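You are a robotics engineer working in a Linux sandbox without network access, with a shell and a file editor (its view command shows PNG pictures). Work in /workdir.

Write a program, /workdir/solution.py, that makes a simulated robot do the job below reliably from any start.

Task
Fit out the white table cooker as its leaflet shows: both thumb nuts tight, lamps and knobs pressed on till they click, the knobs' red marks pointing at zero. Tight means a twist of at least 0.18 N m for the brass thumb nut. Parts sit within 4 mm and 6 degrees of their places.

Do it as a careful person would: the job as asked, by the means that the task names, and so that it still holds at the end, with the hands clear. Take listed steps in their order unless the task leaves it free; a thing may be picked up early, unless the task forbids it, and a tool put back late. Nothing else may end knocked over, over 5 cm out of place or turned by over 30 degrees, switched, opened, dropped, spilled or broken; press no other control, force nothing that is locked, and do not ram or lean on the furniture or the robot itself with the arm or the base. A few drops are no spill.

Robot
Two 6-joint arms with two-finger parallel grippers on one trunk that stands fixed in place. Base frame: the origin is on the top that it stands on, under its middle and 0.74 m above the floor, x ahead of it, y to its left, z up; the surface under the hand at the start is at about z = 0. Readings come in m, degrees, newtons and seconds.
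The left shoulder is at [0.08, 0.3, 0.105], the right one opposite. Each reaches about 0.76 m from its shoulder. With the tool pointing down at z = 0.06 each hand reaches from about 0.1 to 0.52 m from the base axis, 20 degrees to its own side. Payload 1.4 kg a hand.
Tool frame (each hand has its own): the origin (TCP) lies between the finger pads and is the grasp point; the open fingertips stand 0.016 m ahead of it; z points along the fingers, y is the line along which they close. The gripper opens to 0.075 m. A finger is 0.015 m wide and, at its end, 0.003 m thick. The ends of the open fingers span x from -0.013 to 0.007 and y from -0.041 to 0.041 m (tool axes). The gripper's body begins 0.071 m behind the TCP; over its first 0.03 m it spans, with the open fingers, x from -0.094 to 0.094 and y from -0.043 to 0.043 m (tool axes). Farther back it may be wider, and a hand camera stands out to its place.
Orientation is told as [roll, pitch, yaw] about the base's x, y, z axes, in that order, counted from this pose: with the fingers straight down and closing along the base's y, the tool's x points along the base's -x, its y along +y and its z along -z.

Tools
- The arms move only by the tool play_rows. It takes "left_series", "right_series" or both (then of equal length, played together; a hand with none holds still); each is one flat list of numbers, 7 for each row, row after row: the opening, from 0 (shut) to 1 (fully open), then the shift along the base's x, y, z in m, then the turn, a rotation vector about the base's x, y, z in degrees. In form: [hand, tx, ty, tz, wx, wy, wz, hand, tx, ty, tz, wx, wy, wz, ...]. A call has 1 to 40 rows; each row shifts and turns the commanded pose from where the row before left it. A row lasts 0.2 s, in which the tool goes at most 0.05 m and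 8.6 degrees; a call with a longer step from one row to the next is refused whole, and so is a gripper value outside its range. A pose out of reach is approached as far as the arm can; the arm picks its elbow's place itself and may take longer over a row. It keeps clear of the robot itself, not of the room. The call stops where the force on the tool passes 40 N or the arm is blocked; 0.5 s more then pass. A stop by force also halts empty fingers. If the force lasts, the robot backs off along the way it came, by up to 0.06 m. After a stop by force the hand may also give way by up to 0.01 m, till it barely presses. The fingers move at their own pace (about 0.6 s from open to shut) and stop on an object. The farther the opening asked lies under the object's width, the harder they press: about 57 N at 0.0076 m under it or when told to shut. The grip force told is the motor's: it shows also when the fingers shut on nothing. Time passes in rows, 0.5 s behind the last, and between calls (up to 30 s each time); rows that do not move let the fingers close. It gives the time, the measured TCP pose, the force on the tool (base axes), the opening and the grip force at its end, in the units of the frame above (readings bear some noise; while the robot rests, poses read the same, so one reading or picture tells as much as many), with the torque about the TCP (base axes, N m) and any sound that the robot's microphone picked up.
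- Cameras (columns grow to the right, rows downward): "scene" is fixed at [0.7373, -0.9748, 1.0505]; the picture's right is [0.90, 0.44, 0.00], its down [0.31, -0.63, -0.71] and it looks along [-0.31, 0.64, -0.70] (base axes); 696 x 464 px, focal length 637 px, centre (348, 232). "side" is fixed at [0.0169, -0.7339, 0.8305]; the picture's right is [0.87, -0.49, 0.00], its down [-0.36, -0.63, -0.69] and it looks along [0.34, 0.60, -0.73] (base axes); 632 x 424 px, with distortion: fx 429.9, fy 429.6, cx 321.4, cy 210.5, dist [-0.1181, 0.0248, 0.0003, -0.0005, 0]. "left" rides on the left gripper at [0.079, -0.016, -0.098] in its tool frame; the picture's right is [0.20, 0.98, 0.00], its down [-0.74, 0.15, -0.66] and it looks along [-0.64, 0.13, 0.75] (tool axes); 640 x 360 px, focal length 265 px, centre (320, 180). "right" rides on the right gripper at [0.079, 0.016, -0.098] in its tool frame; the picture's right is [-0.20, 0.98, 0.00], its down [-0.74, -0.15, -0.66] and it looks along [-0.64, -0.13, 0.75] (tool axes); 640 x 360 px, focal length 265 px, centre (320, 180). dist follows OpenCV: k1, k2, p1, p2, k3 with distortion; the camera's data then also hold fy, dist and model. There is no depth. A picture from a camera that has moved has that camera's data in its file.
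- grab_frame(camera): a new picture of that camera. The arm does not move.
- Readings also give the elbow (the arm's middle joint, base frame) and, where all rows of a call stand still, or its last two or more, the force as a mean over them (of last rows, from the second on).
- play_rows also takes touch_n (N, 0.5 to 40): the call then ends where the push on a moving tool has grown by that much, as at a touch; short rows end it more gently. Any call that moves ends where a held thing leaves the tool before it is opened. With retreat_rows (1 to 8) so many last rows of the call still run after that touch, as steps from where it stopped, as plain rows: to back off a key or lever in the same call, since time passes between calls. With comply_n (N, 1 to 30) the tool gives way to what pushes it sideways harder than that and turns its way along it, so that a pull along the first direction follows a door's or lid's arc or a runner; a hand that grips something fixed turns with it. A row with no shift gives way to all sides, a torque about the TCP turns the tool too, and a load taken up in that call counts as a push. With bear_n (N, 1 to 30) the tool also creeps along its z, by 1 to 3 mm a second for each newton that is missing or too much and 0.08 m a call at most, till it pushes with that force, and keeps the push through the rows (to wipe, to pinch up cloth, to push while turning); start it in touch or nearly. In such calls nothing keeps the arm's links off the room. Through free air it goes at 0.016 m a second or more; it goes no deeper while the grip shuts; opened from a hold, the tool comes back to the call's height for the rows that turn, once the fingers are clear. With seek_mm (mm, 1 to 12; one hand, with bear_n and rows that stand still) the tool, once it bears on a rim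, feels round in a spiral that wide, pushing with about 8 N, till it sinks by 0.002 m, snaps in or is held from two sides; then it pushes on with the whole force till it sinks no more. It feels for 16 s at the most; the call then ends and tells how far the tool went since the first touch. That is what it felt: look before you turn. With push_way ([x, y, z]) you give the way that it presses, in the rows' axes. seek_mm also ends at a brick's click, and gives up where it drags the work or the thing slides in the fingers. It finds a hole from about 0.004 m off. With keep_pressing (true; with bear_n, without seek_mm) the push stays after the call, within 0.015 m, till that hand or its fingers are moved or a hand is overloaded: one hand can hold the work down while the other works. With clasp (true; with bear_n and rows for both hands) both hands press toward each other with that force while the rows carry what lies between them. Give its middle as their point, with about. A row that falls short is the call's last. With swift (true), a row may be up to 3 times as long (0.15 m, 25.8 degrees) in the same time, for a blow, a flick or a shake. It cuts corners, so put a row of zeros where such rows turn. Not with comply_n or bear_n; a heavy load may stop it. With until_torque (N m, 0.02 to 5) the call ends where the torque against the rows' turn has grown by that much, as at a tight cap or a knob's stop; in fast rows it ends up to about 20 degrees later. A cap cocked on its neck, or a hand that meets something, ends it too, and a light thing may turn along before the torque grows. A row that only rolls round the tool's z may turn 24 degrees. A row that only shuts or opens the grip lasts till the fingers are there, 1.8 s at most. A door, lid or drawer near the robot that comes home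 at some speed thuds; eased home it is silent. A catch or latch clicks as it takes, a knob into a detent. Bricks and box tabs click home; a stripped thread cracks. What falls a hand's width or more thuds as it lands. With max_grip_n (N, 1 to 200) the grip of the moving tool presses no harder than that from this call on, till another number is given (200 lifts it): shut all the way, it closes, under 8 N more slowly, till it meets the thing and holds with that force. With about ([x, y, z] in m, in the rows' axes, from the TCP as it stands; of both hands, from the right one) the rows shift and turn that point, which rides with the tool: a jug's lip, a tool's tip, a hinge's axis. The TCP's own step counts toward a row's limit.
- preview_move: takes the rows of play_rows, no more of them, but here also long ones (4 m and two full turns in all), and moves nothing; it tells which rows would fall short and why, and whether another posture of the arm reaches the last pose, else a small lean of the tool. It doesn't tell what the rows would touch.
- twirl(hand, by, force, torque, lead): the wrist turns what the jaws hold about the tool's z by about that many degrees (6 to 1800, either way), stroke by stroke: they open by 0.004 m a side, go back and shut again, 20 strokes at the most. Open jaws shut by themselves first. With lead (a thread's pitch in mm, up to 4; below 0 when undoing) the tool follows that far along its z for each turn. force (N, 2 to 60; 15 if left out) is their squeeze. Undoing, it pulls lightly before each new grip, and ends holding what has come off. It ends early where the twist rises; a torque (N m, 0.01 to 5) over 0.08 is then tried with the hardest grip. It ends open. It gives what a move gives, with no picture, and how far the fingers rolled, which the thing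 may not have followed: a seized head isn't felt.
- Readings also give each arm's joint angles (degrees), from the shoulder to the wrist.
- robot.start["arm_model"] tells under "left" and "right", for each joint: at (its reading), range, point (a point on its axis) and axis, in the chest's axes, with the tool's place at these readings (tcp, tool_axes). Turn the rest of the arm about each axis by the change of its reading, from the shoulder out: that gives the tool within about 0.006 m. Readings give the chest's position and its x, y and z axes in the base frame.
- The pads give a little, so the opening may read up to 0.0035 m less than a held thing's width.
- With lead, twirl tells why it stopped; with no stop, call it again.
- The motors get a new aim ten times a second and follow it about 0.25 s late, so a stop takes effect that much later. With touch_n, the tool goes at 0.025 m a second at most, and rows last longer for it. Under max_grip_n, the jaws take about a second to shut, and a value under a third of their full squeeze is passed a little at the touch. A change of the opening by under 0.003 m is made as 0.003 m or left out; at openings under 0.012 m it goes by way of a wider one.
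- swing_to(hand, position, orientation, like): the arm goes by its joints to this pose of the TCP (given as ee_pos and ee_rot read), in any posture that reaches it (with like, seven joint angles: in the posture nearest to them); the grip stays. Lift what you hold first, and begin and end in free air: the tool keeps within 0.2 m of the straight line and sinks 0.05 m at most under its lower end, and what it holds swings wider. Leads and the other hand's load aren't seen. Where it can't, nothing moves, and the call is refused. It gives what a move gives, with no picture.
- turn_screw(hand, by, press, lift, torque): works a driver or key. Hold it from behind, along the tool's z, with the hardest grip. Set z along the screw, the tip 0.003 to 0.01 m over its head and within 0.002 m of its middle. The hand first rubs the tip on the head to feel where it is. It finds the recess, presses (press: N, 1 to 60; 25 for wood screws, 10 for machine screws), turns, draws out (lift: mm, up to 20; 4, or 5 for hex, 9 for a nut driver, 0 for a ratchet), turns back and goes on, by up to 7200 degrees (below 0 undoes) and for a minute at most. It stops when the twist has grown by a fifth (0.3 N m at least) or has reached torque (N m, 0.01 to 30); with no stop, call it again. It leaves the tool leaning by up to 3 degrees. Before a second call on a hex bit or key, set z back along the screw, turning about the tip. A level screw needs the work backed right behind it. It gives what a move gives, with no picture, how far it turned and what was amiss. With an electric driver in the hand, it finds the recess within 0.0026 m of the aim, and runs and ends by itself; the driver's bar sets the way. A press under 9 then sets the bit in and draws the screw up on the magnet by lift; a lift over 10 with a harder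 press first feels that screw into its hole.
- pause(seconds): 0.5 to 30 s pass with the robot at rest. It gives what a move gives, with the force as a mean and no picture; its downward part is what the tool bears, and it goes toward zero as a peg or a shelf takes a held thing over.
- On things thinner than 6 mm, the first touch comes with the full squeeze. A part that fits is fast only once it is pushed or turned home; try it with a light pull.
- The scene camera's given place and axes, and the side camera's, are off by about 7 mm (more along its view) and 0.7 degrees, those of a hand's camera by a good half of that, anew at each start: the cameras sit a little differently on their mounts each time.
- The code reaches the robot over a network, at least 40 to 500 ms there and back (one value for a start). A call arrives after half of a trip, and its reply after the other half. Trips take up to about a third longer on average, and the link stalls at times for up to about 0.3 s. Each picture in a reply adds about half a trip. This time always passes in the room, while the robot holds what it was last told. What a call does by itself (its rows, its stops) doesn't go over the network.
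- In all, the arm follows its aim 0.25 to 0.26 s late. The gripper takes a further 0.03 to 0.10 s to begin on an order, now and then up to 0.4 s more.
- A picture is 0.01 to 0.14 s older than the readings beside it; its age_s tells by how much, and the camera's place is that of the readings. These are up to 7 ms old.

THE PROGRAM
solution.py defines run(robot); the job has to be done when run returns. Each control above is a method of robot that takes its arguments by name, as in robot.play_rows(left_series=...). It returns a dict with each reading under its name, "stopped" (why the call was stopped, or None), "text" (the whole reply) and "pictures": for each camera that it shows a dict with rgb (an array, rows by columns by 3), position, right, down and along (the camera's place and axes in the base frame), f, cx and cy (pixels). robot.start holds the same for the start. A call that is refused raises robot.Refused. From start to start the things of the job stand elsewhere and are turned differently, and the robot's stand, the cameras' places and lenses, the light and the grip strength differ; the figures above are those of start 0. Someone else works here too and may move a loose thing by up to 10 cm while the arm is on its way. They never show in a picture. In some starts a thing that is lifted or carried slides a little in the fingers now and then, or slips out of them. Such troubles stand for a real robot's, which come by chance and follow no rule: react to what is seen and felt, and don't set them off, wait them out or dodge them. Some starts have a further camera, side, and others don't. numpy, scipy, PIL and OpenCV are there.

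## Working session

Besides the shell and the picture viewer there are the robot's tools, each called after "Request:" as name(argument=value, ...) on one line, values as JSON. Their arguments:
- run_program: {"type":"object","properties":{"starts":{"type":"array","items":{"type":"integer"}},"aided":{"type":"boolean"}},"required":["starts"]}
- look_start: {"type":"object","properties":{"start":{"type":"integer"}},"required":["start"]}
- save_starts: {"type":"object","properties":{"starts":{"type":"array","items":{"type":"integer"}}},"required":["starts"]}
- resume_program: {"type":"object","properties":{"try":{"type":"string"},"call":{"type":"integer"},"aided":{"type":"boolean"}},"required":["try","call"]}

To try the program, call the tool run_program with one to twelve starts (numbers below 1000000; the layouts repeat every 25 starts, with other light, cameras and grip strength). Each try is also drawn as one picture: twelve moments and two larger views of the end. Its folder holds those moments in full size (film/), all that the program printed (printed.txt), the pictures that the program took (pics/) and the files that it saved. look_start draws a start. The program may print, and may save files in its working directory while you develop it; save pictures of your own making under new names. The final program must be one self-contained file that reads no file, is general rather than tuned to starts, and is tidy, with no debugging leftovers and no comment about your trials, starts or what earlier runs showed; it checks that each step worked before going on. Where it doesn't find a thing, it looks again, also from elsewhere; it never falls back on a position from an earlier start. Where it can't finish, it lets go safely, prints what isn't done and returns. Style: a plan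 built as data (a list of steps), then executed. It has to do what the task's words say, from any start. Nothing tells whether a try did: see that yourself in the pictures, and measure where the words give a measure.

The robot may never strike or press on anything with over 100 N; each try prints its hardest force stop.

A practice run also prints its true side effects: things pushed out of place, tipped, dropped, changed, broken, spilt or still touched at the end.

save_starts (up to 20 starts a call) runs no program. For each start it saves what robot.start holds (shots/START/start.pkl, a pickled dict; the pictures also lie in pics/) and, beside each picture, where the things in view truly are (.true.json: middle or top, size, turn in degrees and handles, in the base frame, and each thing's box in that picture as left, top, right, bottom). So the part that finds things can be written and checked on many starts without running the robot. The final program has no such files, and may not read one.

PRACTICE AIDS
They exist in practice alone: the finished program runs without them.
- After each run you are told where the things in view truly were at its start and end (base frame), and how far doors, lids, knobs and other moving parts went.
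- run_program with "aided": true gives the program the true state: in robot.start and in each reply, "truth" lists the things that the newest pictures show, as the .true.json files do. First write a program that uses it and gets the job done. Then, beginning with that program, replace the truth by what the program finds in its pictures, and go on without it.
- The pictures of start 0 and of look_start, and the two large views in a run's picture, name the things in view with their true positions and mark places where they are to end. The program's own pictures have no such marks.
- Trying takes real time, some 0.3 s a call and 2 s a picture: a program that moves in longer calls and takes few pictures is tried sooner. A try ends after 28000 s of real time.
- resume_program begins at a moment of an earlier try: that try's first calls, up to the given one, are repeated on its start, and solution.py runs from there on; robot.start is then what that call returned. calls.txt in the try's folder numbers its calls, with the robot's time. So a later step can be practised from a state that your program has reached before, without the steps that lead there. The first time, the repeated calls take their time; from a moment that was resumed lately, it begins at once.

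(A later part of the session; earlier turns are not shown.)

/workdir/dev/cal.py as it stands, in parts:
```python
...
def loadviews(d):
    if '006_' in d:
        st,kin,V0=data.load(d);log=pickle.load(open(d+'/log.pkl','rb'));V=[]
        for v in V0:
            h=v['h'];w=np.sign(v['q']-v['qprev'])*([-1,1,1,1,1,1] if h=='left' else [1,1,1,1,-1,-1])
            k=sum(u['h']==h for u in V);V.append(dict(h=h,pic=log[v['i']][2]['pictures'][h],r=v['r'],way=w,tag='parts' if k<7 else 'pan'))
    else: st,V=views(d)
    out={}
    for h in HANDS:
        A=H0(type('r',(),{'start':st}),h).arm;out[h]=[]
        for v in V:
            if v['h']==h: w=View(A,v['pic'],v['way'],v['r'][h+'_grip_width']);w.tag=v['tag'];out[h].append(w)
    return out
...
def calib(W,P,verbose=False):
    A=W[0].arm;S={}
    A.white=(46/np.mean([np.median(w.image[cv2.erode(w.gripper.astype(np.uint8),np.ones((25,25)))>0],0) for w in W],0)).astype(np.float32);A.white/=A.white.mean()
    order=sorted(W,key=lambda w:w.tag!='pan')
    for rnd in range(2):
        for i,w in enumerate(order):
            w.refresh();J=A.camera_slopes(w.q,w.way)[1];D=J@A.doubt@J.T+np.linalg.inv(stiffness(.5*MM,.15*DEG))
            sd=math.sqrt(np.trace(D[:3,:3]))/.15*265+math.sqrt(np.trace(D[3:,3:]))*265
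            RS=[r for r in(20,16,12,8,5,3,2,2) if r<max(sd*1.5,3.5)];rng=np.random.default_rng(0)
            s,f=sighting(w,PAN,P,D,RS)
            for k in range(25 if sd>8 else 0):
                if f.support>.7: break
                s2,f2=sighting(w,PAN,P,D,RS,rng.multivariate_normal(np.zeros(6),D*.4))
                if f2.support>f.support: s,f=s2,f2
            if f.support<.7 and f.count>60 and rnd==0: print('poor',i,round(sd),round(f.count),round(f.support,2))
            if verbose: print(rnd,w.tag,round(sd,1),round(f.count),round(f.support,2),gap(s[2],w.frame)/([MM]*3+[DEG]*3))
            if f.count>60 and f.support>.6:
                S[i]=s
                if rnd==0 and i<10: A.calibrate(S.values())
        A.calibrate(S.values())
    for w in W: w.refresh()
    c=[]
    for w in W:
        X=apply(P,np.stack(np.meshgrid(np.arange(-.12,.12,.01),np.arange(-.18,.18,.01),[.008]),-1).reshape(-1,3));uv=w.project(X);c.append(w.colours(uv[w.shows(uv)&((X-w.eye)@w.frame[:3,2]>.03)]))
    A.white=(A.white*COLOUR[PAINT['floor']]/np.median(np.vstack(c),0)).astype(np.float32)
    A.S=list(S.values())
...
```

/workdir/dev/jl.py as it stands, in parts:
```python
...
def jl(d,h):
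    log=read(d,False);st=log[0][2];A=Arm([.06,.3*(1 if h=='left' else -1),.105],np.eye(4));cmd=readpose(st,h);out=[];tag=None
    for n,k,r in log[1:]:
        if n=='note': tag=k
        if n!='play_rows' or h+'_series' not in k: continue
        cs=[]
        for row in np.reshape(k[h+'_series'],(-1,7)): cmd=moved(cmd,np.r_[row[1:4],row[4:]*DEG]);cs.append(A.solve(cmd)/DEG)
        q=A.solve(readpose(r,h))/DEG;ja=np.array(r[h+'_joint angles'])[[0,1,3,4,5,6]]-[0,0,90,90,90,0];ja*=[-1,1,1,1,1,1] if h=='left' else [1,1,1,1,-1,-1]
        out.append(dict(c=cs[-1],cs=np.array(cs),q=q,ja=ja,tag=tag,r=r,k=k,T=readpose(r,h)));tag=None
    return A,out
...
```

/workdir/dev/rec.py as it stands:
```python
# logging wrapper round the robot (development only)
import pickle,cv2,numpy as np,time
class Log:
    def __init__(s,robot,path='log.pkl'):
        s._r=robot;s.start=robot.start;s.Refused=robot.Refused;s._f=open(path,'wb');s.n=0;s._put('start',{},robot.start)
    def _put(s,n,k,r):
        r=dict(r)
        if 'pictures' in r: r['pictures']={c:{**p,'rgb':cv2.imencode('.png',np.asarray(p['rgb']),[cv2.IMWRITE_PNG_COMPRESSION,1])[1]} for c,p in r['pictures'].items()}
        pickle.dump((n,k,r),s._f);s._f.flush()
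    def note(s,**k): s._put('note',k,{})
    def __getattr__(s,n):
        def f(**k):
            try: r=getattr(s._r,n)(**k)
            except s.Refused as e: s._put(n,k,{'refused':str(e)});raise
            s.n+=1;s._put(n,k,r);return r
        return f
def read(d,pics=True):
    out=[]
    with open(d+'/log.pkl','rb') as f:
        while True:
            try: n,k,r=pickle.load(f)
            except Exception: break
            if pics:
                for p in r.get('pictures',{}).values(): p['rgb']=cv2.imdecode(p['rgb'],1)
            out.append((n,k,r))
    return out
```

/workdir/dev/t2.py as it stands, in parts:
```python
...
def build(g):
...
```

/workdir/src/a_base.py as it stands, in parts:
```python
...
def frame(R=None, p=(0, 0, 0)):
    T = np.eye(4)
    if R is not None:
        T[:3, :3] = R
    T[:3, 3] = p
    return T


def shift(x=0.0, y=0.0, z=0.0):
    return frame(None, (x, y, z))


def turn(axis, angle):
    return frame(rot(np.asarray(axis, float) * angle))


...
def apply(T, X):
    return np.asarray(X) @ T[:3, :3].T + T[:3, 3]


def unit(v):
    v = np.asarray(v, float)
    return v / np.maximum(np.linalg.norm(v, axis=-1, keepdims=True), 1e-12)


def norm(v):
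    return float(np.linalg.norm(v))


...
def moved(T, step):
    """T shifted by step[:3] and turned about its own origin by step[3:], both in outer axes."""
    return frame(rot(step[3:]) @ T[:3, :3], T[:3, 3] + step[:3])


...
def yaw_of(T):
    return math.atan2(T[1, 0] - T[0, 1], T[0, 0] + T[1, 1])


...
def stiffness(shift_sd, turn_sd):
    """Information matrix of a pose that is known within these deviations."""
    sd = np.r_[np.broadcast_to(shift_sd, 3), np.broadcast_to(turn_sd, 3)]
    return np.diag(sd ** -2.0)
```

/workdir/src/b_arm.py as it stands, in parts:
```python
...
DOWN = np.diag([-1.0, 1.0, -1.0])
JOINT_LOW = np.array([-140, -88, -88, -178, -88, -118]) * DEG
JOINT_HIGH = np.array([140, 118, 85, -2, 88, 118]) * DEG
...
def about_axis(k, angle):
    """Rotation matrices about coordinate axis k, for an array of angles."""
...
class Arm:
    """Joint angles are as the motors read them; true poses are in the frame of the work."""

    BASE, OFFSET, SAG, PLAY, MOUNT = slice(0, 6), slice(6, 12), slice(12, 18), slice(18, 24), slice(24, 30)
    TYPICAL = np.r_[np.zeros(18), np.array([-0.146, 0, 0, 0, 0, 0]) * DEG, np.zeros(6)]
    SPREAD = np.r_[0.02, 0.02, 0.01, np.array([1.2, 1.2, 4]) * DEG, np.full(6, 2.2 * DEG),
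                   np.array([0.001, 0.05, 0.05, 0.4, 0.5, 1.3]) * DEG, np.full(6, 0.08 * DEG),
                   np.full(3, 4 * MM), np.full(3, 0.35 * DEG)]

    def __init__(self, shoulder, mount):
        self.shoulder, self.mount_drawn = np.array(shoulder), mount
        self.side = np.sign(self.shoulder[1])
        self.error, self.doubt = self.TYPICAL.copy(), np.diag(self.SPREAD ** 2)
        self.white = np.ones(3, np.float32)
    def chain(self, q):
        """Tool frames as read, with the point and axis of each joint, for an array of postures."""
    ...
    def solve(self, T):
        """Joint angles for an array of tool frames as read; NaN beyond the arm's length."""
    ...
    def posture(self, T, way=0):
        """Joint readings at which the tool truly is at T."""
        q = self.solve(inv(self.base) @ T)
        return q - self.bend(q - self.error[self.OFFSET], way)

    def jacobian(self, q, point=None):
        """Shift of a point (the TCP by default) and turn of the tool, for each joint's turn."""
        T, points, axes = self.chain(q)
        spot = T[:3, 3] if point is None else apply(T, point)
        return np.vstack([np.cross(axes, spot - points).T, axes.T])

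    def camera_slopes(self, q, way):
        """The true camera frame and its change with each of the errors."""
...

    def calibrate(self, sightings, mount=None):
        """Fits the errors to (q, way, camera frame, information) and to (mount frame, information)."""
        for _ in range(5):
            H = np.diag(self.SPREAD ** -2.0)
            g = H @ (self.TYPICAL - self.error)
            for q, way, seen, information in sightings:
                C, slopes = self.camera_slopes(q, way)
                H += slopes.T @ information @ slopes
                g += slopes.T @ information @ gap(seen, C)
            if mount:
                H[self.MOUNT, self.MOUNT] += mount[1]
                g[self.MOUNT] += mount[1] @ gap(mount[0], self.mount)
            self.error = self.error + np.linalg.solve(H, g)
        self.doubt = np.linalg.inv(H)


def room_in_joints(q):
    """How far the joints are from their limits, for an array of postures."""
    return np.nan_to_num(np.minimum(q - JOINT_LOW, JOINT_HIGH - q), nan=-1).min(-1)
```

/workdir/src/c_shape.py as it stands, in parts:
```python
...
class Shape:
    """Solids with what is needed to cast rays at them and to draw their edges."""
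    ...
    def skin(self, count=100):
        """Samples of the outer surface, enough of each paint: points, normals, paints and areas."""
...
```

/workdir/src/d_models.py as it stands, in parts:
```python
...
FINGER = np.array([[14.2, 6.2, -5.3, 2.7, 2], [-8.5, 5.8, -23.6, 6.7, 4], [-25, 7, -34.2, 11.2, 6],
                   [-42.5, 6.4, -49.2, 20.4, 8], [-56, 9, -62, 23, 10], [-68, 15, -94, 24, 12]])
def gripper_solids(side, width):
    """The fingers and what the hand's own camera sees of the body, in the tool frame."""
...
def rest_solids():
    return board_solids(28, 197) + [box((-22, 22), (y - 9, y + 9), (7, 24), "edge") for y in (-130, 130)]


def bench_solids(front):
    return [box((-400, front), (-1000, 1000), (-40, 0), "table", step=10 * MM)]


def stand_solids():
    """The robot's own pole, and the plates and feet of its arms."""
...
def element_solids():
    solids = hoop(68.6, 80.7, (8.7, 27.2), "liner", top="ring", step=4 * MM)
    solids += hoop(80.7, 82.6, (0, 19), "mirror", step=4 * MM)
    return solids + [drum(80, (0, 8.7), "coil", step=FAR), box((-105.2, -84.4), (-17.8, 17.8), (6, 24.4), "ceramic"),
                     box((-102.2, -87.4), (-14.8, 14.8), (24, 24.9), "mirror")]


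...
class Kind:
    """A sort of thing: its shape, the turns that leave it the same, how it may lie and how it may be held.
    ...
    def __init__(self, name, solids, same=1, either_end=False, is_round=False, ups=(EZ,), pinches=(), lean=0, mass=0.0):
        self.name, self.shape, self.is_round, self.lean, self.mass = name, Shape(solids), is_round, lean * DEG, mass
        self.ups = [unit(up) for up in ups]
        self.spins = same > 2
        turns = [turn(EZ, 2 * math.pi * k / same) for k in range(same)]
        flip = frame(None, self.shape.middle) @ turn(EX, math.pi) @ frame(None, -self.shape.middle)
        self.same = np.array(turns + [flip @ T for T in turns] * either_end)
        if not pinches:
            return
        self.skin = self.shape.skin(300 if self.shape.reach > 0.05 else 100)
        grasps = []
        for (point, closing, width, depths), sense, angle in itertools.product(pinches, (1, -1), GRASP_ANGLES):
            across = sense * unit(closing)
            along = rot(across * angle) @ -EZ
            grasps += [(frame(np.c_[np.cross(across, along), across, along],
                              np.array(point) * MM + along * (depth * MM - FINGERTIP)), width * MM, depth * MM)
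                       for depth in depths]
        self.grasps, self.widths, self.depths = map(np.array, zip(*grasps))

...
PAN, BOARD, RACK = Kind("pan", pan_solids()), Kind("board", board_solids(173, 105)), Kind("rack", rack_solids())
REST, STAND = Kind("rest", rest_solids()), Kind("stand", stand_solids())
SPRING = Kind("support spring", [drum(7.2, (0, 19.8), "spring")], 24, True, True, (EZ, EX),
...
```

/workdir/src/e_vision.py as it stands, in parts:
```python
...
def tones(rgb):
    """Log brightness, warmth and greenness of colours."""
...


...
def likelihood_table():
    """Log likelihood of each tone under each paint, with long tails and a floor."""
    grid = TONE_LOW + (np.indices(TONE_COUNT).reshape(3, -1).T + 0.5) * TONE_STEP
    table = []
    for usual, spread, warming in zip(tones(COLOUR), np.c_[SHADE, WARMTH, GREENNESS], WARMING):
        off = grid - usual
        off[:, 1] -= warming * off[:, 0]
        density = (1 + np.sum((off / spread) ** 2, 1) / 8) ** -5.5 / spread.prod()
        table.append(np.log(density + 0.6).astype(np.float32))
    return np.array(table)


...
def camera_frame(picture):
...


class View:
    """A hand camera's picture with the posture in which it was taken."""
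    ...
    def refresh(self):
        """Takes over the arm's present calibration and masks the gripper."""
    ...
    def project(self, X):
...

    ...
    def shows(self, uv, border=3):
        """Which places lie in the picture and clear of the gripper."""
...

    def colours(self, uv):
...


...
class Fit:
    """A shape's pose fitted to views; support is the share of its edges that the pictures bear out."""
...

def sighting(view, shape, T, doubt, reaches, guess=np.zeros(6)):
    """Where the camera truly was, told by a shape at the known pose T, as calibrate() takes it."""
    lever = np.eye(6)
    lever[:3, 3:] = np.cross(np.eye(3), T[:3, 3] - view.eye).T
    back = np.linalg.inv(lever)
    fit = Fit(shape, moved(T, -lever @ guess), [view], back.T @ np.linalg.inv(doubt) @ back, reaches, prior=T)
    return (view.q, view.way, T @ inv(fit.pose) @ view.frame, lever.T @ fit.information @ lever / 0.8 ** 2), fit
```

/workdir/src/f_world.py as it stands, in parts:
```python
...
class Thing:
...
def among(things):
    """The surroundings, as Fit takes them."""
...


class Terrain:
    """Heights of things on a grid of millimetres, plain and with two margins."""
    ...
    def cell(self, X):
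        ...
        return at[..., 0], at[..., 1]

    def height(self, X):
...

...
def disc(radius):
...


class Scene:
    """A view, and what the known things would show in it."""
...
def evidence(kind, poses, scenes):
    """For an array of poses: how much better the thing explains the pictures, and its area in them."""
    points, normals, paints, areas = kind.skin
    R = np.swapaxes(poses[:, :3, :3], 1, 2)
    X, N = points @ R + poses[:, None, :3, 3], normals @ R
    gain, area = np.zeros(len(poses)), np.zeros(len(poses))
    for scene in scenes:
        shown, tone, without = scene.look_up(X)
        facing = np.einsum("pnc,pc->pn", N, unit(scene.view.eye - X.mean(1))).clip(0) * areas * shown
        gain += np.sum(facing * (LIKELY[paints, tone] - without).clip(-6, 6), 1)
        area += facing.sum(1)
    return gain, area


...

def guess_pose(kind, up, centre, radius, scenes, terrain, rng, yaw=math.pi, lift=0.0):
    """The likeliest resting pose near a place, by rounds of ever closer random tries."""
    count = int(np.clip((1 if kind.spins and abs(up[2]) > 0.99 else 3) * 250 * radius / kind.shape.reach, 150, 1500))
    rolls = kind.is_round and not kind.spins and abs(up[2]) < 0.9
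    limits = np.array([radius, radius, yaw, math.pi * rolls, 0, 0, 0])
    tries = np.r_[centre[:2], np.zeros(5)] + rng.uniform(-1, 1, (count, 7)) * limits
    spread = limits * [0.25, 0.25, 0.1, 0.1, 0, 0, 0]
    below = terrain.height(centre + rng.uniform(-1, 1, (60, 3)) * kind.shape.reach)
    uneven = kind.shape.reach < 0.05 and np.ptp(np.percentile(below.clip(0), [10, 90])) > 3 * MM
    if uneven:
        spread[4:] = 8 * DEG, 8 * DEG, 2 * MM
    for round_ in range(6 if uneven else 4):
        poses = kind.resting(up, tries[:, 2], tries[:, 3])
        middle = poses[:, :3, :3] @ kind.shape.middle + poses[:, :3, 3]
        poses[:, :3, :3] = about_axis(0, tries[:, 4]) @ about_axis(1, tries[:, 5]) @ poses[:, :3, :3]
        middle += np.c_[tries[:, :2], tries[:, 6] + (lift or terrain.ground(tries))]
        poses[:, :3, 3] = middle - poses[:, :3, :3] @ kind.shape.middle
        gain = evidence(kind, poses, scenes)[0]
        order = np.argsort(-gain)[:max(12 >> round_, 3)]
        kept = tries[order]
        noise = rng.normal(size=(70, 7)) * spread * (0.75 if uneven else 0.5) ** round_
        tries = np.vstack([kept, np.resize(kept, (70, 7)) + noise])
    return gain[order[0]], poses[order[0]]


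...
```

```bash
cd /workdir; export OMP_NUM_THREADS=1
python3 - <<'E'
s=open('src/b_arm.py').read()
s=s.replace("JOINT_LOW = np.array([-140, -88, -88, -178, -88, -118]) * DEG","JOINT_LOW = np.array([-140, -60, -60, -178, -86, -118]) * DEG")
s=s.replace("SPREAD = np.r_[0.02, 0.02, 0.01, np.array([1.2, 1.2, 4]) * DEG","SPREAD = np.r_[0.03, 0.03, 0.01, np.array([1.2, 1.2, 4]) * DEG")
s=s.replace('''    def calibrate(self, sightings, mount=None):
        """Fits the errors to (q, way, camera frame, information) and to (mount frame, information)."""''','''    def calibrate(self, sightings, mounts=()):
        """Fits the errors to lists of (q, way, camera frame, information) and of (mount frame, information)."""''')
s=s.replace('''            if mount:
                H[self.MOUNT, self.MOUNT] += mount[1]
                g[self.MOUNT] += mount[1] @ gap(mount[0], self.mount)''','''            for seen, information in mounts:
                H[self.MOUNT, self.MOUNT] += information
                g[self.MOUNT] += information @ gap(seen, self.mount)''')
open('src/b_arm.py','w').write(s)
s=open('src/e_vision.py').read()
s=s.replace("    return np.array(table)\n","""    table[PAINT["room"]] = np.max([table[PAINT[name]] for name in ("room", "table", "board", "edge")], 0)
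    return np.array(table)
""")
a=s.index('def sighting')
s=s[:a]+'''def sighting(view, shape, T, doubt, reaches, guess=np.zeros(6), **options):
    """Where the camera truly was, told by a shape at the known pose T: frame, information and the fit."""
    lever = np.eye(6)
    lever[:3, 3:] = np.cross(np.eye(3), T[:3, 3] - view.eye).T
    back = np.linalg.inv(lever)
    fit = Fit(shape, moved(T, -lever @ guess), [view], back.T @ np.linalg.inv(doubt) @ back, reaches, prior=T, **options)
    return T @ inv(fit.pose) @ view.frame, lever.T @ fit.information @ lever / 0.8 ** 2, fit
'''
open('src/e_vision.py','w').write(s)
s=open('src/d_models.py').read()
s=s.replace('''        if not pinches:
            return
        self.skin = self.shape.skin(300 if self.shape.reach > 0.05 else 100)
''','''        self.skin = self.shape.skin(300 if self.shape.reach > 0.05 else 100)
        if not pinches:
            return
''')
s=s.replace('''def bench_solids(front):
    return [box((-400, front), (-1000, 1000), (-40, 0), "table", step=10 * MM)]''','''def bench_solids():
    """The bench top, with its origin on the front edge."""
    return [box((-1000, 0), (-1000, 1000), (-40, 0), "table", step=10 * MM)]''')
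s=s.replace('REST, STAND = Kind("rest", rest_solids()), Kind("stand", stand_solids())','REST, STAND, BENCH = Kind("rest", rest_solids()), Kind("stand", stand_solids()), Kind("bench", bench_solids())')
s=s.replace('''                     box((-102.2, -87.4), (-14.8, 14.8), (24, 24.9), "mirror")]''','''                     box((-102.2, -87.4), (-14.8, 14.8), (24, 24.9), "mirror"),
                     box((-69, 25), (-1.6, 1.6), (17, 20), "rim", step=4 * MM)]''')
open('src/d_models.py','w').write(s)
E
cat > src/g_hand.py <<'E'


# ------------------------------------------------------------------------------------------------
# Moving a hand
# ------------------------------------------------------------------------------------------------

class Trouble(Exception):
    """Something did not go as planned; what is known has been updated, and the step may be tried again."""


def gripper_points():
    """Points of the fingertips and of the rest of the hand; the last column tells with which finger they move."""
    tips, rest = [], []
    for z in (16, 13, 10, 7, 3, -1, -5, -10, -18, -26, -34, -42, -50, -58, -66):
        front, back, thick, thin = (np.interp(-z, -FINGER[:, 0], FINGER[:, k]) for k in range(1, 5))
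        for x in np.linspace(back, front, int((front - back) / (3.5 if z > -12 else 9)) + 2):
            for s, y in itertools.product((1, -1), (0, np.interp(x, (back, front), (thin, thick)) + 0.3)):
                (tips if z > -12 else rest).append((x, s * y, z, s))
    rest += [(x, y, -69, 0) for x in np.linspace(-94, 24, 12) for y in np.linspace(-44, 44, 9)]
    rest += [(79 + x, y, -98 + z, 0) for x in (-15, 0, 15) for y in (-31, -16, 0, 16, 31) for z in (-14, 14)]
    rest += [(-44 + 50 * math.cos(a), 50 * math.sin(a), z, 0) for a in np.arange(12) * 30 * DEG for z in (-100, -170)]
    return np.array(tips) * [MM, MM, MM, 1], np.array(rest) * [MM, MM, MM, 1]


TIP_POINTS, BODY_POINTS = gripper_points()


def headroom(points, tools, widths, terrain, layer):
    """For each tool frame, the least height of these points of the hand above a layer of the terrain."""
    X = points[:, :3] @ np.swapaxes(tools[:, :3, :3], 1, 2) + tools[:, None, :3, 3]
    X += points[:, 3:] * (tools[:, :3, 1] * np.reshape(widths, (-1, 1)) / 2)[:, None]
    return (X[..., 2] - layer[terrain.cell(X)]).min(1)


class Hand:
    """Drives one arm in its joints, making up for their friction and their steady errors."""

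    FRICTION = np.array([0.24, 0.62, 0.45, 0.36, 0.40, 0.38]) * DEG
    SPRINGS = np.array([80.0, 80, 80, 10, 10, 10])
    FULL_WIDTH = 75 * MM

    def __init__(self, robot, name):
        self.robot, self.name, self.side = robot, name, 1 if name == "left" else -1
        mount = inv(self.read_pose(robot.start)) @ camera_frame(robot.start["pictures"][name])
        self.arm = Arm([0.06, 0.3 * self.side, 0.105], mount)
        self.note(robot.start)
        self.sent, self.bias, self.way = self.q.copy(), np.zeros(6), np.zeros(6)
        self.opening, self.adrift = 1.0, True
        self.held = self.in_hand = None

    def read_pose(self, reply):
        R = Rotation.from_euler("xyz", reply[self.name + "_ee_rot"], degrees=True).as_matrix()
        return frame(R @ DOWN, reply[self.name + "_ee_pos"])

    def note(self, reply):
        self.reply = reply
        self.q = self.arm.solve(self.read_pose(reply))
        self.width = reply[self.name + "_grip_width"]

    @property
    def tool(self):
        return self.arm.tool(self.q, self.way)

    def view(self):
        picture = self.robot.grab_frame(camera=self.name)["pictures"][self.name]
        return View(self.arm, picture, self.way, self.width)

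    def lose_track(self):
        """After a stop, the commanded pose is only known to be near the measured one."""
        self.sent, self.adrift = self.q + self.bias, True

    def regain_track(self):
        """In free air: commands the present pose outright, so that the commanded pose is known again."""
        T = self.arm.chain(self.q + self.bias)[0]
        angles = Rotation.from_matrix(T[:3, :3] @ DOWN).as_euler("xyz", degrees=True)
        try:
            self.sent = self.q + self.bias
            self.note(self.robot.swing_to(hand=self.name, position=T[:3, 3].tolist(), orientation=angles.tolist(),
                                          like=list(self.reply[self.name + "_joint angles"])))
        except self.robot.Refused:
            pass
        self.adrift = False

    def play(self, aims, **options):
        """Plays a row for each aim of the motors, and more where a step is too long."""
        frames = self.arm.chain(np.array([self.sent, *aims]))[0]
        rows = []
        for step in map(gap, frames[1:], frames):
            parts = int(max(norm(step[:3]) / 0.048, norm(step[3:]) / (8.3 * DEG))) + 1
            rows += [[self.opening, *step[:3] / parts, *step[3:] / DEG / parts]] * parts
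        if not np.isfinite(rows).all():
            raise Trouble("a pose is out of reach")
        for first in range(0, len(rows), 40):
            self.note(self.robot.play_rows(**{self.name + "_series": np.ravel(rows[first:first + 40]).tolist()},
                                           **options))
            if self.reply["stopped"]:
                self.lose_track()
                raise Trouble(f"the {self.name} arm was stopped: {self.reply['stopped']}")
        self.sent = aims[-1]

    def load(self, q, force, point=None):
        """How far the aims must lead the joints for the tool to exert a force at one of its points."""
        return force @ self.arm.jacobian(q, point)[:3] / self.SPRINGS

    def weight(self, q):
        if not self.held or not self.held.kind.mass:
            return 0
        return self.load(q, 9.81 * self.held.kind.mass * EZ, apply(self.in_hand, self.held.kind.shape.middle))

    def follow(self, path, pace=1.0, last=0.1, free=True):
        """Runs along postures, easing in and out. In free air it learns from where it ends."""
        path = np.array([self.q, *path])
        frames = self.arm.chain(path)[0]
        steps = np.array(list(map(gap, frames[1:], frames))) if np.isfinite(path).all() else None
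        if steps is None:
            raise Trouble("a pose is out of reach")
        sizes = np.maximum(np.linalg.norm(steps[:, :3], axis=1) / 0.036, np.linalg.norm(steps[:, 3:], axis=1) / 0.11)
        length = np.r_[0, np.cumsum(sizes + 1e-6)]
        marks, step = [length[-1]], last
        while marks[-1] > 0:
            marks.append(marks[-1] - step)
            step = min(pace, step + 0.25, 0.25 + 0.5 * marks[-1])
        aims, trailing = [], self.q
        for mark in marks[-2::-1]:
            q = np.array([np.interp(mark, length, column) for column in path.T])
            trailing = trailing.clip(q - 0.1 * DEG, q + 0.1 * DEG)
            sense = (q - trailing) / (0.1 * DEG)
            self.way = np.where(np.abs(sense) > 0.9, np.sign(sense), self.way)
            aims.append(q + sense * self.FRICTION + self.bias + self.weight(q))
        self.play(aims)
        miss = path[-1] - self.q
        if TRACE: self.log.append((path[-1].copy(), miss.copy(), self.bias.copy(), sense.copy(), free, last, path[-1] - path[0]))
        if free:
            self.bias = (self.bias + miss - 0.65 * miss.clip(-0.35 * DEG, 0.35 * DEG)).clip(-2 * DEG, 2 * DEG)

    def line(self, start, end, count=8):
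        """Postures along a straight line of the tool, without its start."""
        step = gap(end, start)
        return self.arm.posture(np.array([moved(start, step * (k + 1) / count) for k in range(count)]), self.way)

    def rise(self, start, height):
        """Postures straight up from a tool frame, as far as the joints allow."""
        path = self.line(start, shift(z=height) @ start)
        return path[:np.argmin(np.r_[room_in_joints(path) > 0.5 * DEG, False])]

    def clearance(self, tools, terrain, width=None):
        """Least height of the hand, and of what it holds, above the terrain with its wide margin."""
        points = [TIP_POINTS[::3], BODY_POINTS]
        if self.held:
            X = apply(self.in_hand, np.vstack([self.held.kind.skin[0], self.held.kind.shape.points[::8]]))
            points.append(np.c_[X, X[:, 0] * 0])
        return headroom(np.vstack(points), tools, width or max(self.width, self.opening * self.FULL_WIDTH), terrain,
                        terrain.wide)

    def arch(self, start, end, terrain, margin):
        """Postures from one to another, with the shoulder leaning back as far as it takes to pass over things."""
        share = np.r_[0, np.linspace(0, 1, 12 + int(np.abs(end - start).max() / (4 * DEG))), 1]
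        path = start + (end - start) * share[:, None]
        for _ in range(12):
            tools = self.arm.tool(path)
            short = (margin - self.clearance(tools, terrain))[1:-1].clip(0, 0.03)
            if short.max() < 2 * MM:
                return path
            lever = np.linalg.norm(tools[1:-1, :2, 3] - self.arm.shoulder[:2], axis=1)
            back = ndimage.maximum_filter1d(short / np.maximum(lever, 0.2), 5)
            path[1:-1, 1] -= np.maximum(back, ndimage.uniform_filter1d(back, 7))
        return None

    def travel(self, goal, terrain, drop=0.0, margin=12 * MM, **options):
        """Goes up clear of things, over them, and straight down by drop to a tool frame."""
        here = self.tool
        low = margin - self.clearance(here[None], terrain)[0]
        if self.adrift:
            if low > 0:
                self.follow(self.rise(here, low + 5 * MM))
            self.regain_track()
            here, low = self.tool, 0
        up = self.rise(here, low + 3 * MM) if low > 0 else np.zeros((0, 6))
        end = self.arm.posture(goal, self.way)
        drop = max(drop, margin + 3 * MM - self.clearance(goal[None], terrain)[0])
        down = np.vstack([self.rise(goal, drop)[::-1], end]) if drop > 0 else end[None]
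        start = up[-1] if len(up) else self.q
        over = self.arch(start, down[0], terrain, margin)
        if over is None:
            halves = [self.arch(a, b, terrain, margin) for a, b in ((start, self.ready()), (self.ready(), down[0]))]
            if any(half is None for half in halves):
                raise Trouble("there is no free way for the arm")
            over = np.vstack(halves)
        self.follow(np.vstack([up, over, down]), **options)

    def ready(self, heading=0.0):
        return np.array([heading * self.side, 8, 0, -10, 0, 0]) * DEG

    def set_opening(self, width, **options):
        self.opening = float(np.clip(width / self.FULL_WIDTH, 0, 1))
        self.play([self.sent], **options)

    def push(self, force, point=None, rows=3):
        """Leans on what the tool touches with a force, built up over some rows."""
        aim = self.q + self.bias + self.weight(self.q) + self.load(self.q, force, point)
        self.play([self.sent + (aim - self.sent) * (k + 1) / rows for k in range(rows)])

    def viewpoints(self, points, count, terrain, taken=(), nearest=0.13, margin=25 * MM):
        """Tool frames from which these points are best told apart in depth, given the views already taken."""
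        rng = np.random.default_rng(len(taken) + count)
        n, mount = 2500, self.arm.mount
        tools = np.tile(np.eye(4), (n, 1, 1))
        tools[:, :3, :3] = (Rotation.from_rotvec(rng.normal(0, 0.3, (n, 3)) * [1, 1, 0]).as_matrix()
                            @ about_axis(2, rng.uniform(-math.pi, math.pi, n)) @ DOWN)
        sight = unit(np.c_[rng.uniform(-0.4, 0.4, n), rng.uniform(-0.35, -0.1, n), np.ones(n)])
        seen = apply(mount, sight * rng.uniform(nearest, nearest + 0.1, (n, 1)))
        tools[:, :3, 3] = points[rng.integers(len(points), size=n)] - np.einsum("nij,nj->ni", tools[:, :3, :3], seen)
        tools = tools[room_in_joints(self.arm.posture(tools)) > 3 * DEG][:500]
        tools = tools[self.clearance(tools, terrain, self.FULL_WIDTH) > margin][:250]
        cameras = np.array([view.frame for view in taken] + list(tools @ mount)).reshape(-1, 4, 4)
        sight = points - cameras[:, None, :3, 3]
        local = sight @ cameras[:, :3, :3]
        u, v = (local[..., k] / np.maximum(local[..., 2], 1e-3) for k in (0, 1))
        shown = (np.abs(u) < 1.05) & (v > -0.55) & (v < np.where(np.abs(u) < 0.75, 0.08, 0.5))
        rays = unit(sight)
        for back in (8, 16, 28, 45):
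            X = points - rays * back * MM
            shown &= X[..., 2] > terrain.height(X)
        weight = shown * np.abs(rays[..., 2]) / np.maximum(np.sum(sight ** 2, -1), nearest ** 2) ** 1.5 * 0.2 ** 3
        gain = weight[..., None, None] * (np.eye(3) - rays[..., :, None] * rays[..., None, :])
        known, gain = gain[:len(taken)].sum(0) + 0.08 * np.eye(3), gain[len(taken):]
        postures, chosen = self.arm.posture(tools), []
        for _ in range(min(count, len(tools))):
            travel = np.abs(postures - self.q).max(1)
            chosen.append(np.argmax(np.log(np.linalg.det(known + gain)).mean(1) - 0.05 * travel))
            known = known + gain[chosen[-1]]
        chosen.sort(key=lambda k: postures[k, 5] * np.sign(-self.q[5]))
        return list(tools[chosen])
E
sed -i 's/        self.held = self.in_hand = None/        self.held = self.in_hand = None\n        if TRACE: self.log = []/' src/g_hand.py
cat > src/h_survey.py <<'E'


# ------------------------------------------------------------------------------------------------
# Getting to know the arms and the bench
# ------------------------------------------------------------------------------------------------

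def grid(centre, half, step, z=0.0):
    """Points over a rectangle, as an array of rows and columns."""
    axes = [np.linspace(c - h, c + h, int(2 * h / step) + 1) for c, h in zip(centre, half)]
    return np.stack(np.meshgrid(*axes, [z], indexing="ij"), -1)[:, :, 0]


class Calibration:
    """Learns an arm's errors from its camera's views of the pan and of its own fingers."""

    def __init__(self, arm):
        self.arm, self.sightings, self.mounts = arm, {}, {}

    def balance_on_fingers(self, view):
        core = cv2.erode(view.gripper.astype(np.uint8), disc(10)) > 0
        white = 1 / np.maximum(view.image[core].mean(0), 1)
        self.arm.white = (white / white.mean()).astype(np.float32)

    def balance_on_pan(self, pan):
        floor = apply(pan, grid((0, 0), (0.12, 0.18), 0.01, 8 * MM).reshape(-1, 3))
        seen = np.vstack([view.colours(uv[view.shows(uv)]) for view in self.sightings for uv in [view.project(floor)]])
        self.arm.white = (self.arm.white * COLOUR[PAINT["floor"]] / np.median(seen, 0)).astype(np.float32)

    def find_pan(self, view, centre):
        """The pan's frame as this view shows it before any calibration, or None."""
        self.balance_on_fingers(view)
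        scene, rng = Scene(view, []), np.random.default_rng(0)
        firmness = stiffness(15 * MM, 4 * DEG)
        best = None
        for attempt in range(30):
            if attempt % 10 == 0:
                guess = guess_pose(PAN, EZ, centre, 0.12, [scene], None, rng, 0.35, 5 * MM, True)[1]
            start = moved(guess, rng.normal(0, 1, 6) * np.repeat([5 * MM, 1.5 * DEG], 3) * (attempt % 10 > 0))
            fit = Fit(PAN.shape, start, [view], firmness, (16, 12, 8, 5, 3, 2, 2))
            if fit.count > 150 and (best is None or fit.support > best.support):
                best = fit
            if best and best.support > 0.72:
                break
        if TRACE: print("find_pan", attempt, best and (round(best.support, 2), round(best.count), best.pose[:3, 3]))
        return best.pose if best and best.support > 0.6 else None

    def add(self, view, pan, seen_at=None):
        """Takes in a view if it shows enough of the pan; seen_at is where the pan was found in it."""
        view.refresh()
        slopes = self.arm.camera_slopes(view.q, view.way)[1]
        doubt = slopes @ self.arm.doubt @ slopes.T + np.linalg.inv(stiffness(0.5 * MM, 0.15 * DEG))
        blur = view.focal * (math.sqrt(np.trace(doubt[:3, :3])) / 0.15 + math.sqrt(np.trace(doubt[3:, 3:])))
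        guess = np.zeros(6)
        if seen_at is not None:
            guess, blur = gap(pan @ inv(seen_at) @ view.frame, view.frame), 4
        reaches = [r for r in (20, 16, 12, 8, 5, 3, 2, 2) if r < max(1.5 * blur, 3.5)]
        rng = np.random.default_rng(0)
        for attempt in range(20 if blur > 8 else 1):
            seen, information, fit = sighting(view, PAN.shape, pan, doubt, reaches, guess)
            if fit.count < 60:
                break
            if fit.support > 0.65:
                self.sightings[view] = view.q, view.way, seen, information
                self.arm.calibrate(self.sightings.values(), self.mounts.values())
                break
            guess = rng.multivariate_normal(np.zeros(6), 0.4 * doubt)
        if TRACE: print("  sighting", attempt, round(blur), round(fit.count), round(fit.support, 2))

    def add_fingers(self, view):
        """Ties the camera to the fingers, where they stand out against what lies behind them."""
        view.refresh()
        solids = gripper_solids(self.arm.side, view.width)
        fingers = Shape(solids[1:4] + solids[7:10])
        axes = np.kron(np.eye(2), view.tool[:3, :3])
        doubt = axes @ self.arm.doubt[Arm.MOUNT, Arm.MOUNT] @ axes.T + np.linalg.inv(stiffness(0.3 * MM, 0.1 * DEG))
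        seen, information, fit = sighting(view, fingers, view.tool, doubt, (6, 4, 3, 2), around=among([]), masked=False)
        if TRACE: print("  fingers", round(view.width, 3), round(fit.count), round(fit.support, 2), (gap(inv(view.tool) @ seen, self.arm.mount) / ([MM] * 3 + [DEG] * 3)).round(2))
        if fit.support > 0.3:
            self.mounts[view] = inv(view.tool) @ seen, axes.T @ information @ axes / 25

    def finish(self, views, pan):
        self.balance_on_pan(pan)
        for view in views:
            self.add(view, pan)
        for view in list(self.sightings)[:6]:
            self.add_fingers(view)
        self.arm.calibrate(self.sightings.values(), self.mounts.values())
        for view in views:
            view.refresh()


def find_front_edge(views, pan):
    """The bench, from how far beyond the pan its wood reaches."""
    spots = apply(pan, grid((0.35, 0), (0.2, 0.45), 4 * MM))
    woody = np.zeros(len(spots))
    for view in views:
        uv = view.project(spots)
        shown = view.shows(uv) & (np.abs((spots - pan[:3, 3]) @ pan[:3, 1]) > 0.21)
        woody += np.sum(shown * np.sign(tones(view.colours(uv))[..., 1] - 0.2), 1)
    guess = shift(spots[np.cumsum(woody).argmax(), spots.shape[1] // 2, 0], pan[1, 3])
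    firmness = stiffness([20 * MM, 0.1 * MM, 0.1 * MM], [0.01 * DEG, 0.01 * DEG, 3 * DEG])
    return Fit(BENCH.shape, guess, views, firmness, (24, 16, 8, 4, 3), among([Thing(PAN, pan)])).pose


def find_board(kind, views, things, centre):
    """A board's frame near a place, or None."""
    scenes = [Scene(view, things) for view in views]
    gain, guess = guess_pose(kind, EZ, centre, 0.08, scenes, None, np.random.default_rng(0), 0.2, 1e-6)
    firmness = stiffness([10 * MM, 10 * MM, 0.1 * MM], [0.02 * DEG, 0.02 * DEG, 3 * DEG])
    fit = Fit(kind.shape, guess, views, firmness, (14, 10, 6, 4, 3, 2), among(things))
    if TRACE: print("board", kind.name, round(fit.support, 2), guess[:3, 3], fit.pose[:3, 3], round(yaw_of(fit.pose) / DEG, 1))
    return fit.pose if gain > 0 and fit.support > 0.3 else None
E
python3 - <<'E'
s=open('/workdir/src/f_world.py').read()
s=s.replace("def guess_pose(kind, up, centre, radius, scenes, terrain, rng, yaw=math.pi, lift=0.0):\n    \"\"\"The likeliest resting pose near a place, by rounds of ever closer random tries.\"\"\"",
"def guess_pose(kind, up, centre, radius, scenes, terrain, rng, yaw=math.pi, lift=0.0, uneven=False):\n    \"\"\"The likeliest resting pose near a place, on the terrain or at a given height, by ever closer random tries.\"\"\"")
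s=s.replace('''    below = terrain.height(centre + rng.uniform(-1, 1, (60, 3)) * kind.shape.reach)
    uneven = kind.shape.reach < 0.05 and np.ptp(np.percentile(below.clip(0), [10, 90])) > 3 * MM
    if uneven:
        spread[4:] = 8 * DEG, 8 * DEG, 2 * MM
''','''    if kind.shape.reach < 0.05:
        below = terrain.height(centre + rng.uniform(-1, 1, (60, 3)) * kind.shape.reach)
        uneven = np.ptp(np.percentile(below.clip(0), [10, 90])) > 3 * MM
        spread[4:] = np.array([8 * DEG, 8 * DEG, 2 * MM]) * uneven
    elif uneven:
        spread[4:] = 2 * DEG, 2 * DEG, 6 * MM
''')
open('/workdir/src/f_world.py','w').write(s)
E
cat > src/j_job.py <<'E'


# ------------------------------------------------------------------------------------------------
# The job
# ------------------------------------------------------------------------------------------------

class Job:
    def __init__(self, robot):
        self.robot = robot
        self.hands = [Hand(robot, name) for name in HANDS[::-1]]
        self.things, self.pan = [], None

    def survey(self):
        """Finds the pan, calibrates both arms on it, and finds the bench, the boards and the parts."""
        unknown = Terrain([Thing(BENCH, shift(0.65, z=0.06)), Thing(STAND, np.eye(4))])
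        views = {}
        for hand in self.hands:
            hand.follow(hand.arch(hand.q, hand.ready(20), unknown, 0.03))
        for hand in self.hands:
            views[hand] = self.calibrate(hand, unknown)
        everything = sum(views.values(), [])
        pan = self.pan.pose
        self.things += [Thing(BENCH, find_front_edge(everything, pan)), Thing(STAND, self.hands[0].arm.base)]
        for hand, kind in zip(self.hands, (RACK, BOARD)):
            pose = find_board(kind, views[hand][-7:], self.things, pan[:3, 3] + [-0.03, 0.335 * hand.side, 0])
            if pose is not None:
                self.things.append(Thing(kind, pose))
        if TRACE: self.views = everything
        return everything

    def calibrate(self, hand, terrain):
        calibration, views = Calibration(hand.arm), []
        for x, y in ((0.33, 0.03), (0.33, 0.12), (0.25, 0.0), (0.42, 0.05), (0.33, -0.08)):
            centre = np.array([x, y * hand.side, 0])
            area = grid(centre, (0.14, 0.16), 0.04, 0.07).reshape(-1, 3)
            hand.travel(hand.viewpoints(area, 1, terrain, nearest=0.17, margin=0.05)[0], terrain, margin=0.04)
            views.append(hand.view())
            seen = calibration.find_pan(views[-1], centre)
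            if seen is not None:
                break
        else:
            raise Trouble("the cooker's pan is not to be found")
        if self.pan is None:
            self.pan = Thing(PAN, shift(*seen[:2, 3]) @ turn(EZ, yaw_of(seen)))
            self.things.append(self.pan)
        pan = self.pan.pose
        calibration.add(views[-1], pan, seen)
        bare = Terrain([Thing(BENCH, shift(0.65)), Thing(STAND, np.eye(4)), self.pan])
        bare.wide = terrain.wide
        areas = ((-0.04, 0.05), (0.2, 0.14), 6), ((0, 0.36), (0.19, 0.15), 7)
        for (x, y), half, count in areas:
            area = grid(pan[:2, 3] + (x, y * hand.side), half, 0.03, 0.02).reshape(-1, 3)
            for k, tool in enumerate(hand.viewpoints(area, count, bare, views, 0.15, 0.03)):
                hand.opening = (0.25, 0.6, 1.0)[k % 3] if y < 0.2 else 0.0
                hand.travel(tool, terrain, margin=0.025)
                views.append(hand.view())
                calibration.add(views[-1], pan)
        calibration.finish(views, pan)
        hand.follow(hand.arch(hand.q, hand.ready(20), terrain, 0.02))
        return views
E
cat > solution.py <<'E'
import sys; sys.path.insert(0,'/workdir/dev')
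from lib import *
import lib
from rec import Log
def run(robot):
    lib.TRACE=True;robot=Log(robot);job=Job(robot);t=time.process_time()
    job.survey();print('cpu',time.process_time()-t)
    for th in job.things: print(th.kind.name,th.pose[:3,3],yaw_of(th.pose)/DEG)
    pickle.dump(([(th.kind.name,th.pose) for th in job.things],job.views,[h.log for h in job.hands]),open('survey.pkl','wb'))
E
sed -i 's/s,f=sighting(w,PAN,P,D,RS)/*s,f=sighting(w,PAN,P,D,RS);s=(w.q,w.way,*s)/; s/s2,f2=sighting(w,PAN,P,D,RS,rng.multivariate_normal(np.zeros(6),D\*.4))/*s2,f2=sighting(w,PAN,P,D,RS,rng.multivariate_normal(np.zeros(6),D*.4));s2=(w.q,w.way,*s2)/' dev/cal.py; python3 -c "
import sys;sys.path.insert(0,'dev')
from lib import *
print(len(TIP_POINTS),len(BODY_POINTS))"
```

```text
224 398
```

Request:
run_program(starts=[53])

```text
start 53: the program ran to its end; ended at 99 s after 62 calls; force stops 0; side effects: none; picture: runs/010_start53/film.png
truly, at the start (base frame, m): table cooker pan middle [0.333, 0.004, 0.027], turned 90.0 degrees; support spring middle [0.311, -0.455, 0.01], turned -78.0 degrees; support spring middle [0.212, -0.455, 0.01], turned -12.0 degrees; support spring middle [0.425, -0.33, 0.018], turned -44.0 degrees; cooker element middle [0.229, -0.345, 0.023], turned 180.0 degrees; energy regulator middle [0.449, 0.402, 0.032], turned 90.0 degrees; support spring middle [0.408, -0.442, 0.018], turned -12.0 degrees; support spring middle [0.361, -0.306, 0.018], turned 96.0 degrees; support spring middle [0.353, -0.463, 0.007], turned 2.0 degrees; cooker element middle [0.229, 0.33, 0.023], turned 180.0 degrees; energy regulator middle [0.449, 0.328, 0.032], turned 90.0 degrees; porcelain terminal block middle [0.456, 0.254, 0.018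], turned 90.0 degrees; suppressor capacitor middle [0.407, 0.248, 0.019], turned 90.0 degrees; control panel middle [0.134, -0.002, 0.026], turned 90.0 degrees; brass thumb nut middle [0.359, 0.244, 0.015], turned -90.0 degrees; control knob middle [0.381, 0.354, 0.017], turned 90.0 degrees
truly, at the end (base frame, m): table cooker pan middle [0.333, 0.004, 0.027], turned 90.0 degrees; support spring middle [0.311, -0.455, 0.01], turned -78.0 degrees; support spring middle [0.212, -0.455, 0.01], turned -12.0 degrees; support spring middle [0.425, -0.33, 0.018], turned -44.0 degrees; cooker element middle [0.229, -0.345, 0.023], turned 180.0 degrees; energy regulator middle [0.449, 0.402, 0.032], turned 90.0 degrees; support spring middle [0.408, -0.442, 0.018], turned -12.0 degrees; support spring middle [0.361, -0.306, 0.018], turned 96.0 degrees; support spring middle [0.353, -0.463, 0.007], turned 2.0 degrees; cooker element middle [0.229, 0.33, 0.023], turned 180.0 degrees; energy regulator middle [0.449, 0.328, 0.032], turned 90.0 degrees; porcelain terminal block middle [0.456, 0.254, 0.018], turned 90.0 degrees; suppressor capacitor middle [0.407, 0.248, 0.019], turned 90.0 degrees; control panel middle [0.134, -0.002, 0.026], turned 90.0 degrees; brass thumb nut middle [0.359, 0.244, 0.015], turned -90.0 degrees; control knob middle [0.381, 0.354, 0.017], turned 90.0 degrees
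5, array([0.33 , 0.015, 0.011]))
  sighting 0 4 948 0.94
  sighting 0 16 651 0.95
  sighting 0 8 848 0.93
  sighting 0 5 490 0.94
  sighting 0 6 517 0.92
  sighting 0 3 384 0.9
  sighting 0 3 705 0.92
  sighting 0 3 55 0.94
  sighting 0 3 2 1.0
  sighting 0 3 102 0.26
  sighting 0 3 179 0.52
  sighting 0 3 0 0.0
  sighting 0 3 107 0.94
  sighting 0 3 2 0.97
  sighting 0 3 947 0.94
  sighting 0 3 632 0.95
  sighting 0 3 851 0.93
  sighting 0 3 517 0.94
  sighting 0 3 614 0.93
  sighting 0 3 394 0.9
  sighting 0 3 702 0.92
  sighting 0 3 57 0.93
  sighting 0 3 3 0.96
  sighting 0 3 104 0.26
  sighting 0 3 181 0.14
  sighting 0 3 2 0.02
  sighting 0 3 99 0.94
  sighting 0 3 2 0.95
  fingers 0.075 206 0.71 [ 0.22  0.49 -0.77  0.02  0.    0.28]
  fingers 0.018 215 0.56 [-0.04 -0.42 -0.05  0.01  0.   -0.31]
  fingers 0.045 146 0.71 [ 0.16  0.07 -0.44  0.04  0.02  0.02]
  fingers 0.075 206 0.7 [ 0.24  0.5  -0.8   0.02  0.    0.28]
  fingers 0.019 214 0.45 [-0.02 -0.38 -0.03  0.01  0.   -0.29]
  fingers 0.045 147 0.69 [ 0.12 -0.02 -0.31  0.03  0.02 -0.  ]
find_pan 11 (np.float64(0.92), 927, array([ 0.326,  0.005, -0.001]))
  sighting 0 4 920 0.92
  sighting 0 15 771 0.92
  sighting 0 10 602 0.93
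  sighting 0 8 485 0.92
  sighting 0 4 758 0.92
  sighting 0 3 562 0.93
  sighting 0 3 413 0.93
  sighting 0 4 191 0.87
  sighting 0 3 37 0.82
  sighting 0 3 0 0.0
  sighting 0 3 133 0.91
  sighting 0 3 223 0.88
  sighting 0 3 0 0.0
  sighting 0 3 517 0.84
  sighting 0 3 937 0.92
  sighting 0 3 747 0.92
  sighting 0 3 604 0.93
  sighting 0 3 516 0.92
  sighting 0 3 766 0.93
  sighting 0 3 540 0.92
  sighting 0 3 408 0.93
  sighting 0 3 191 0.86
  sighting 0 3 34 0.8
  sighting 0 3 0 0.0
  sighting 0 3 131 0.91
  sighting 0 3 224 0.88
  sighting 0 3 0 0.0
  sighting 0 3 512 0.83
  fingers 0.075 205 0.66 [ 0.37  0.27  1.35 -0.02  0.16 -0.1 ]
  fingers 0.019 217 0.51 [ 0.6   1.3   0.85 -0.    0.14  0.58]
  fingers 0.045 152 0.69 [ 0.59  0.87  0.97 -0.01  0.16  0.33]
  fingers 0.075 205 0.67 [ 0.42  0.33  1.35 -0.02  0.16 -0.06]
  fingers 0.019 217 0.5 [ 0.58  1.45  0.83 -0.01  0.13  0.7 ]
  fingers 0.045 151 0.68 [ 0.58  0.77  0.88 -0.01  0.15  0.27]
board rack 0.25 [ 0.341 -0.344  0.   ] [ 0.34  -0.344 -0.   ] 8.2
board board 0.61 [0.254 0.336 0.   ] [ 0.257  0.338 -0.   ] 2.8
cpu 5.287945033
pan [0.33  0.015 0.   ] 3.1247825344321285
bench [ 0.512  0.015 -0.   ] 2.7418863647519665
stand [ 0.013 -0.005 -0.009] 2.263077883085848
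board [ 0.257  0.338 -0.   ] 2.837018475592711
```

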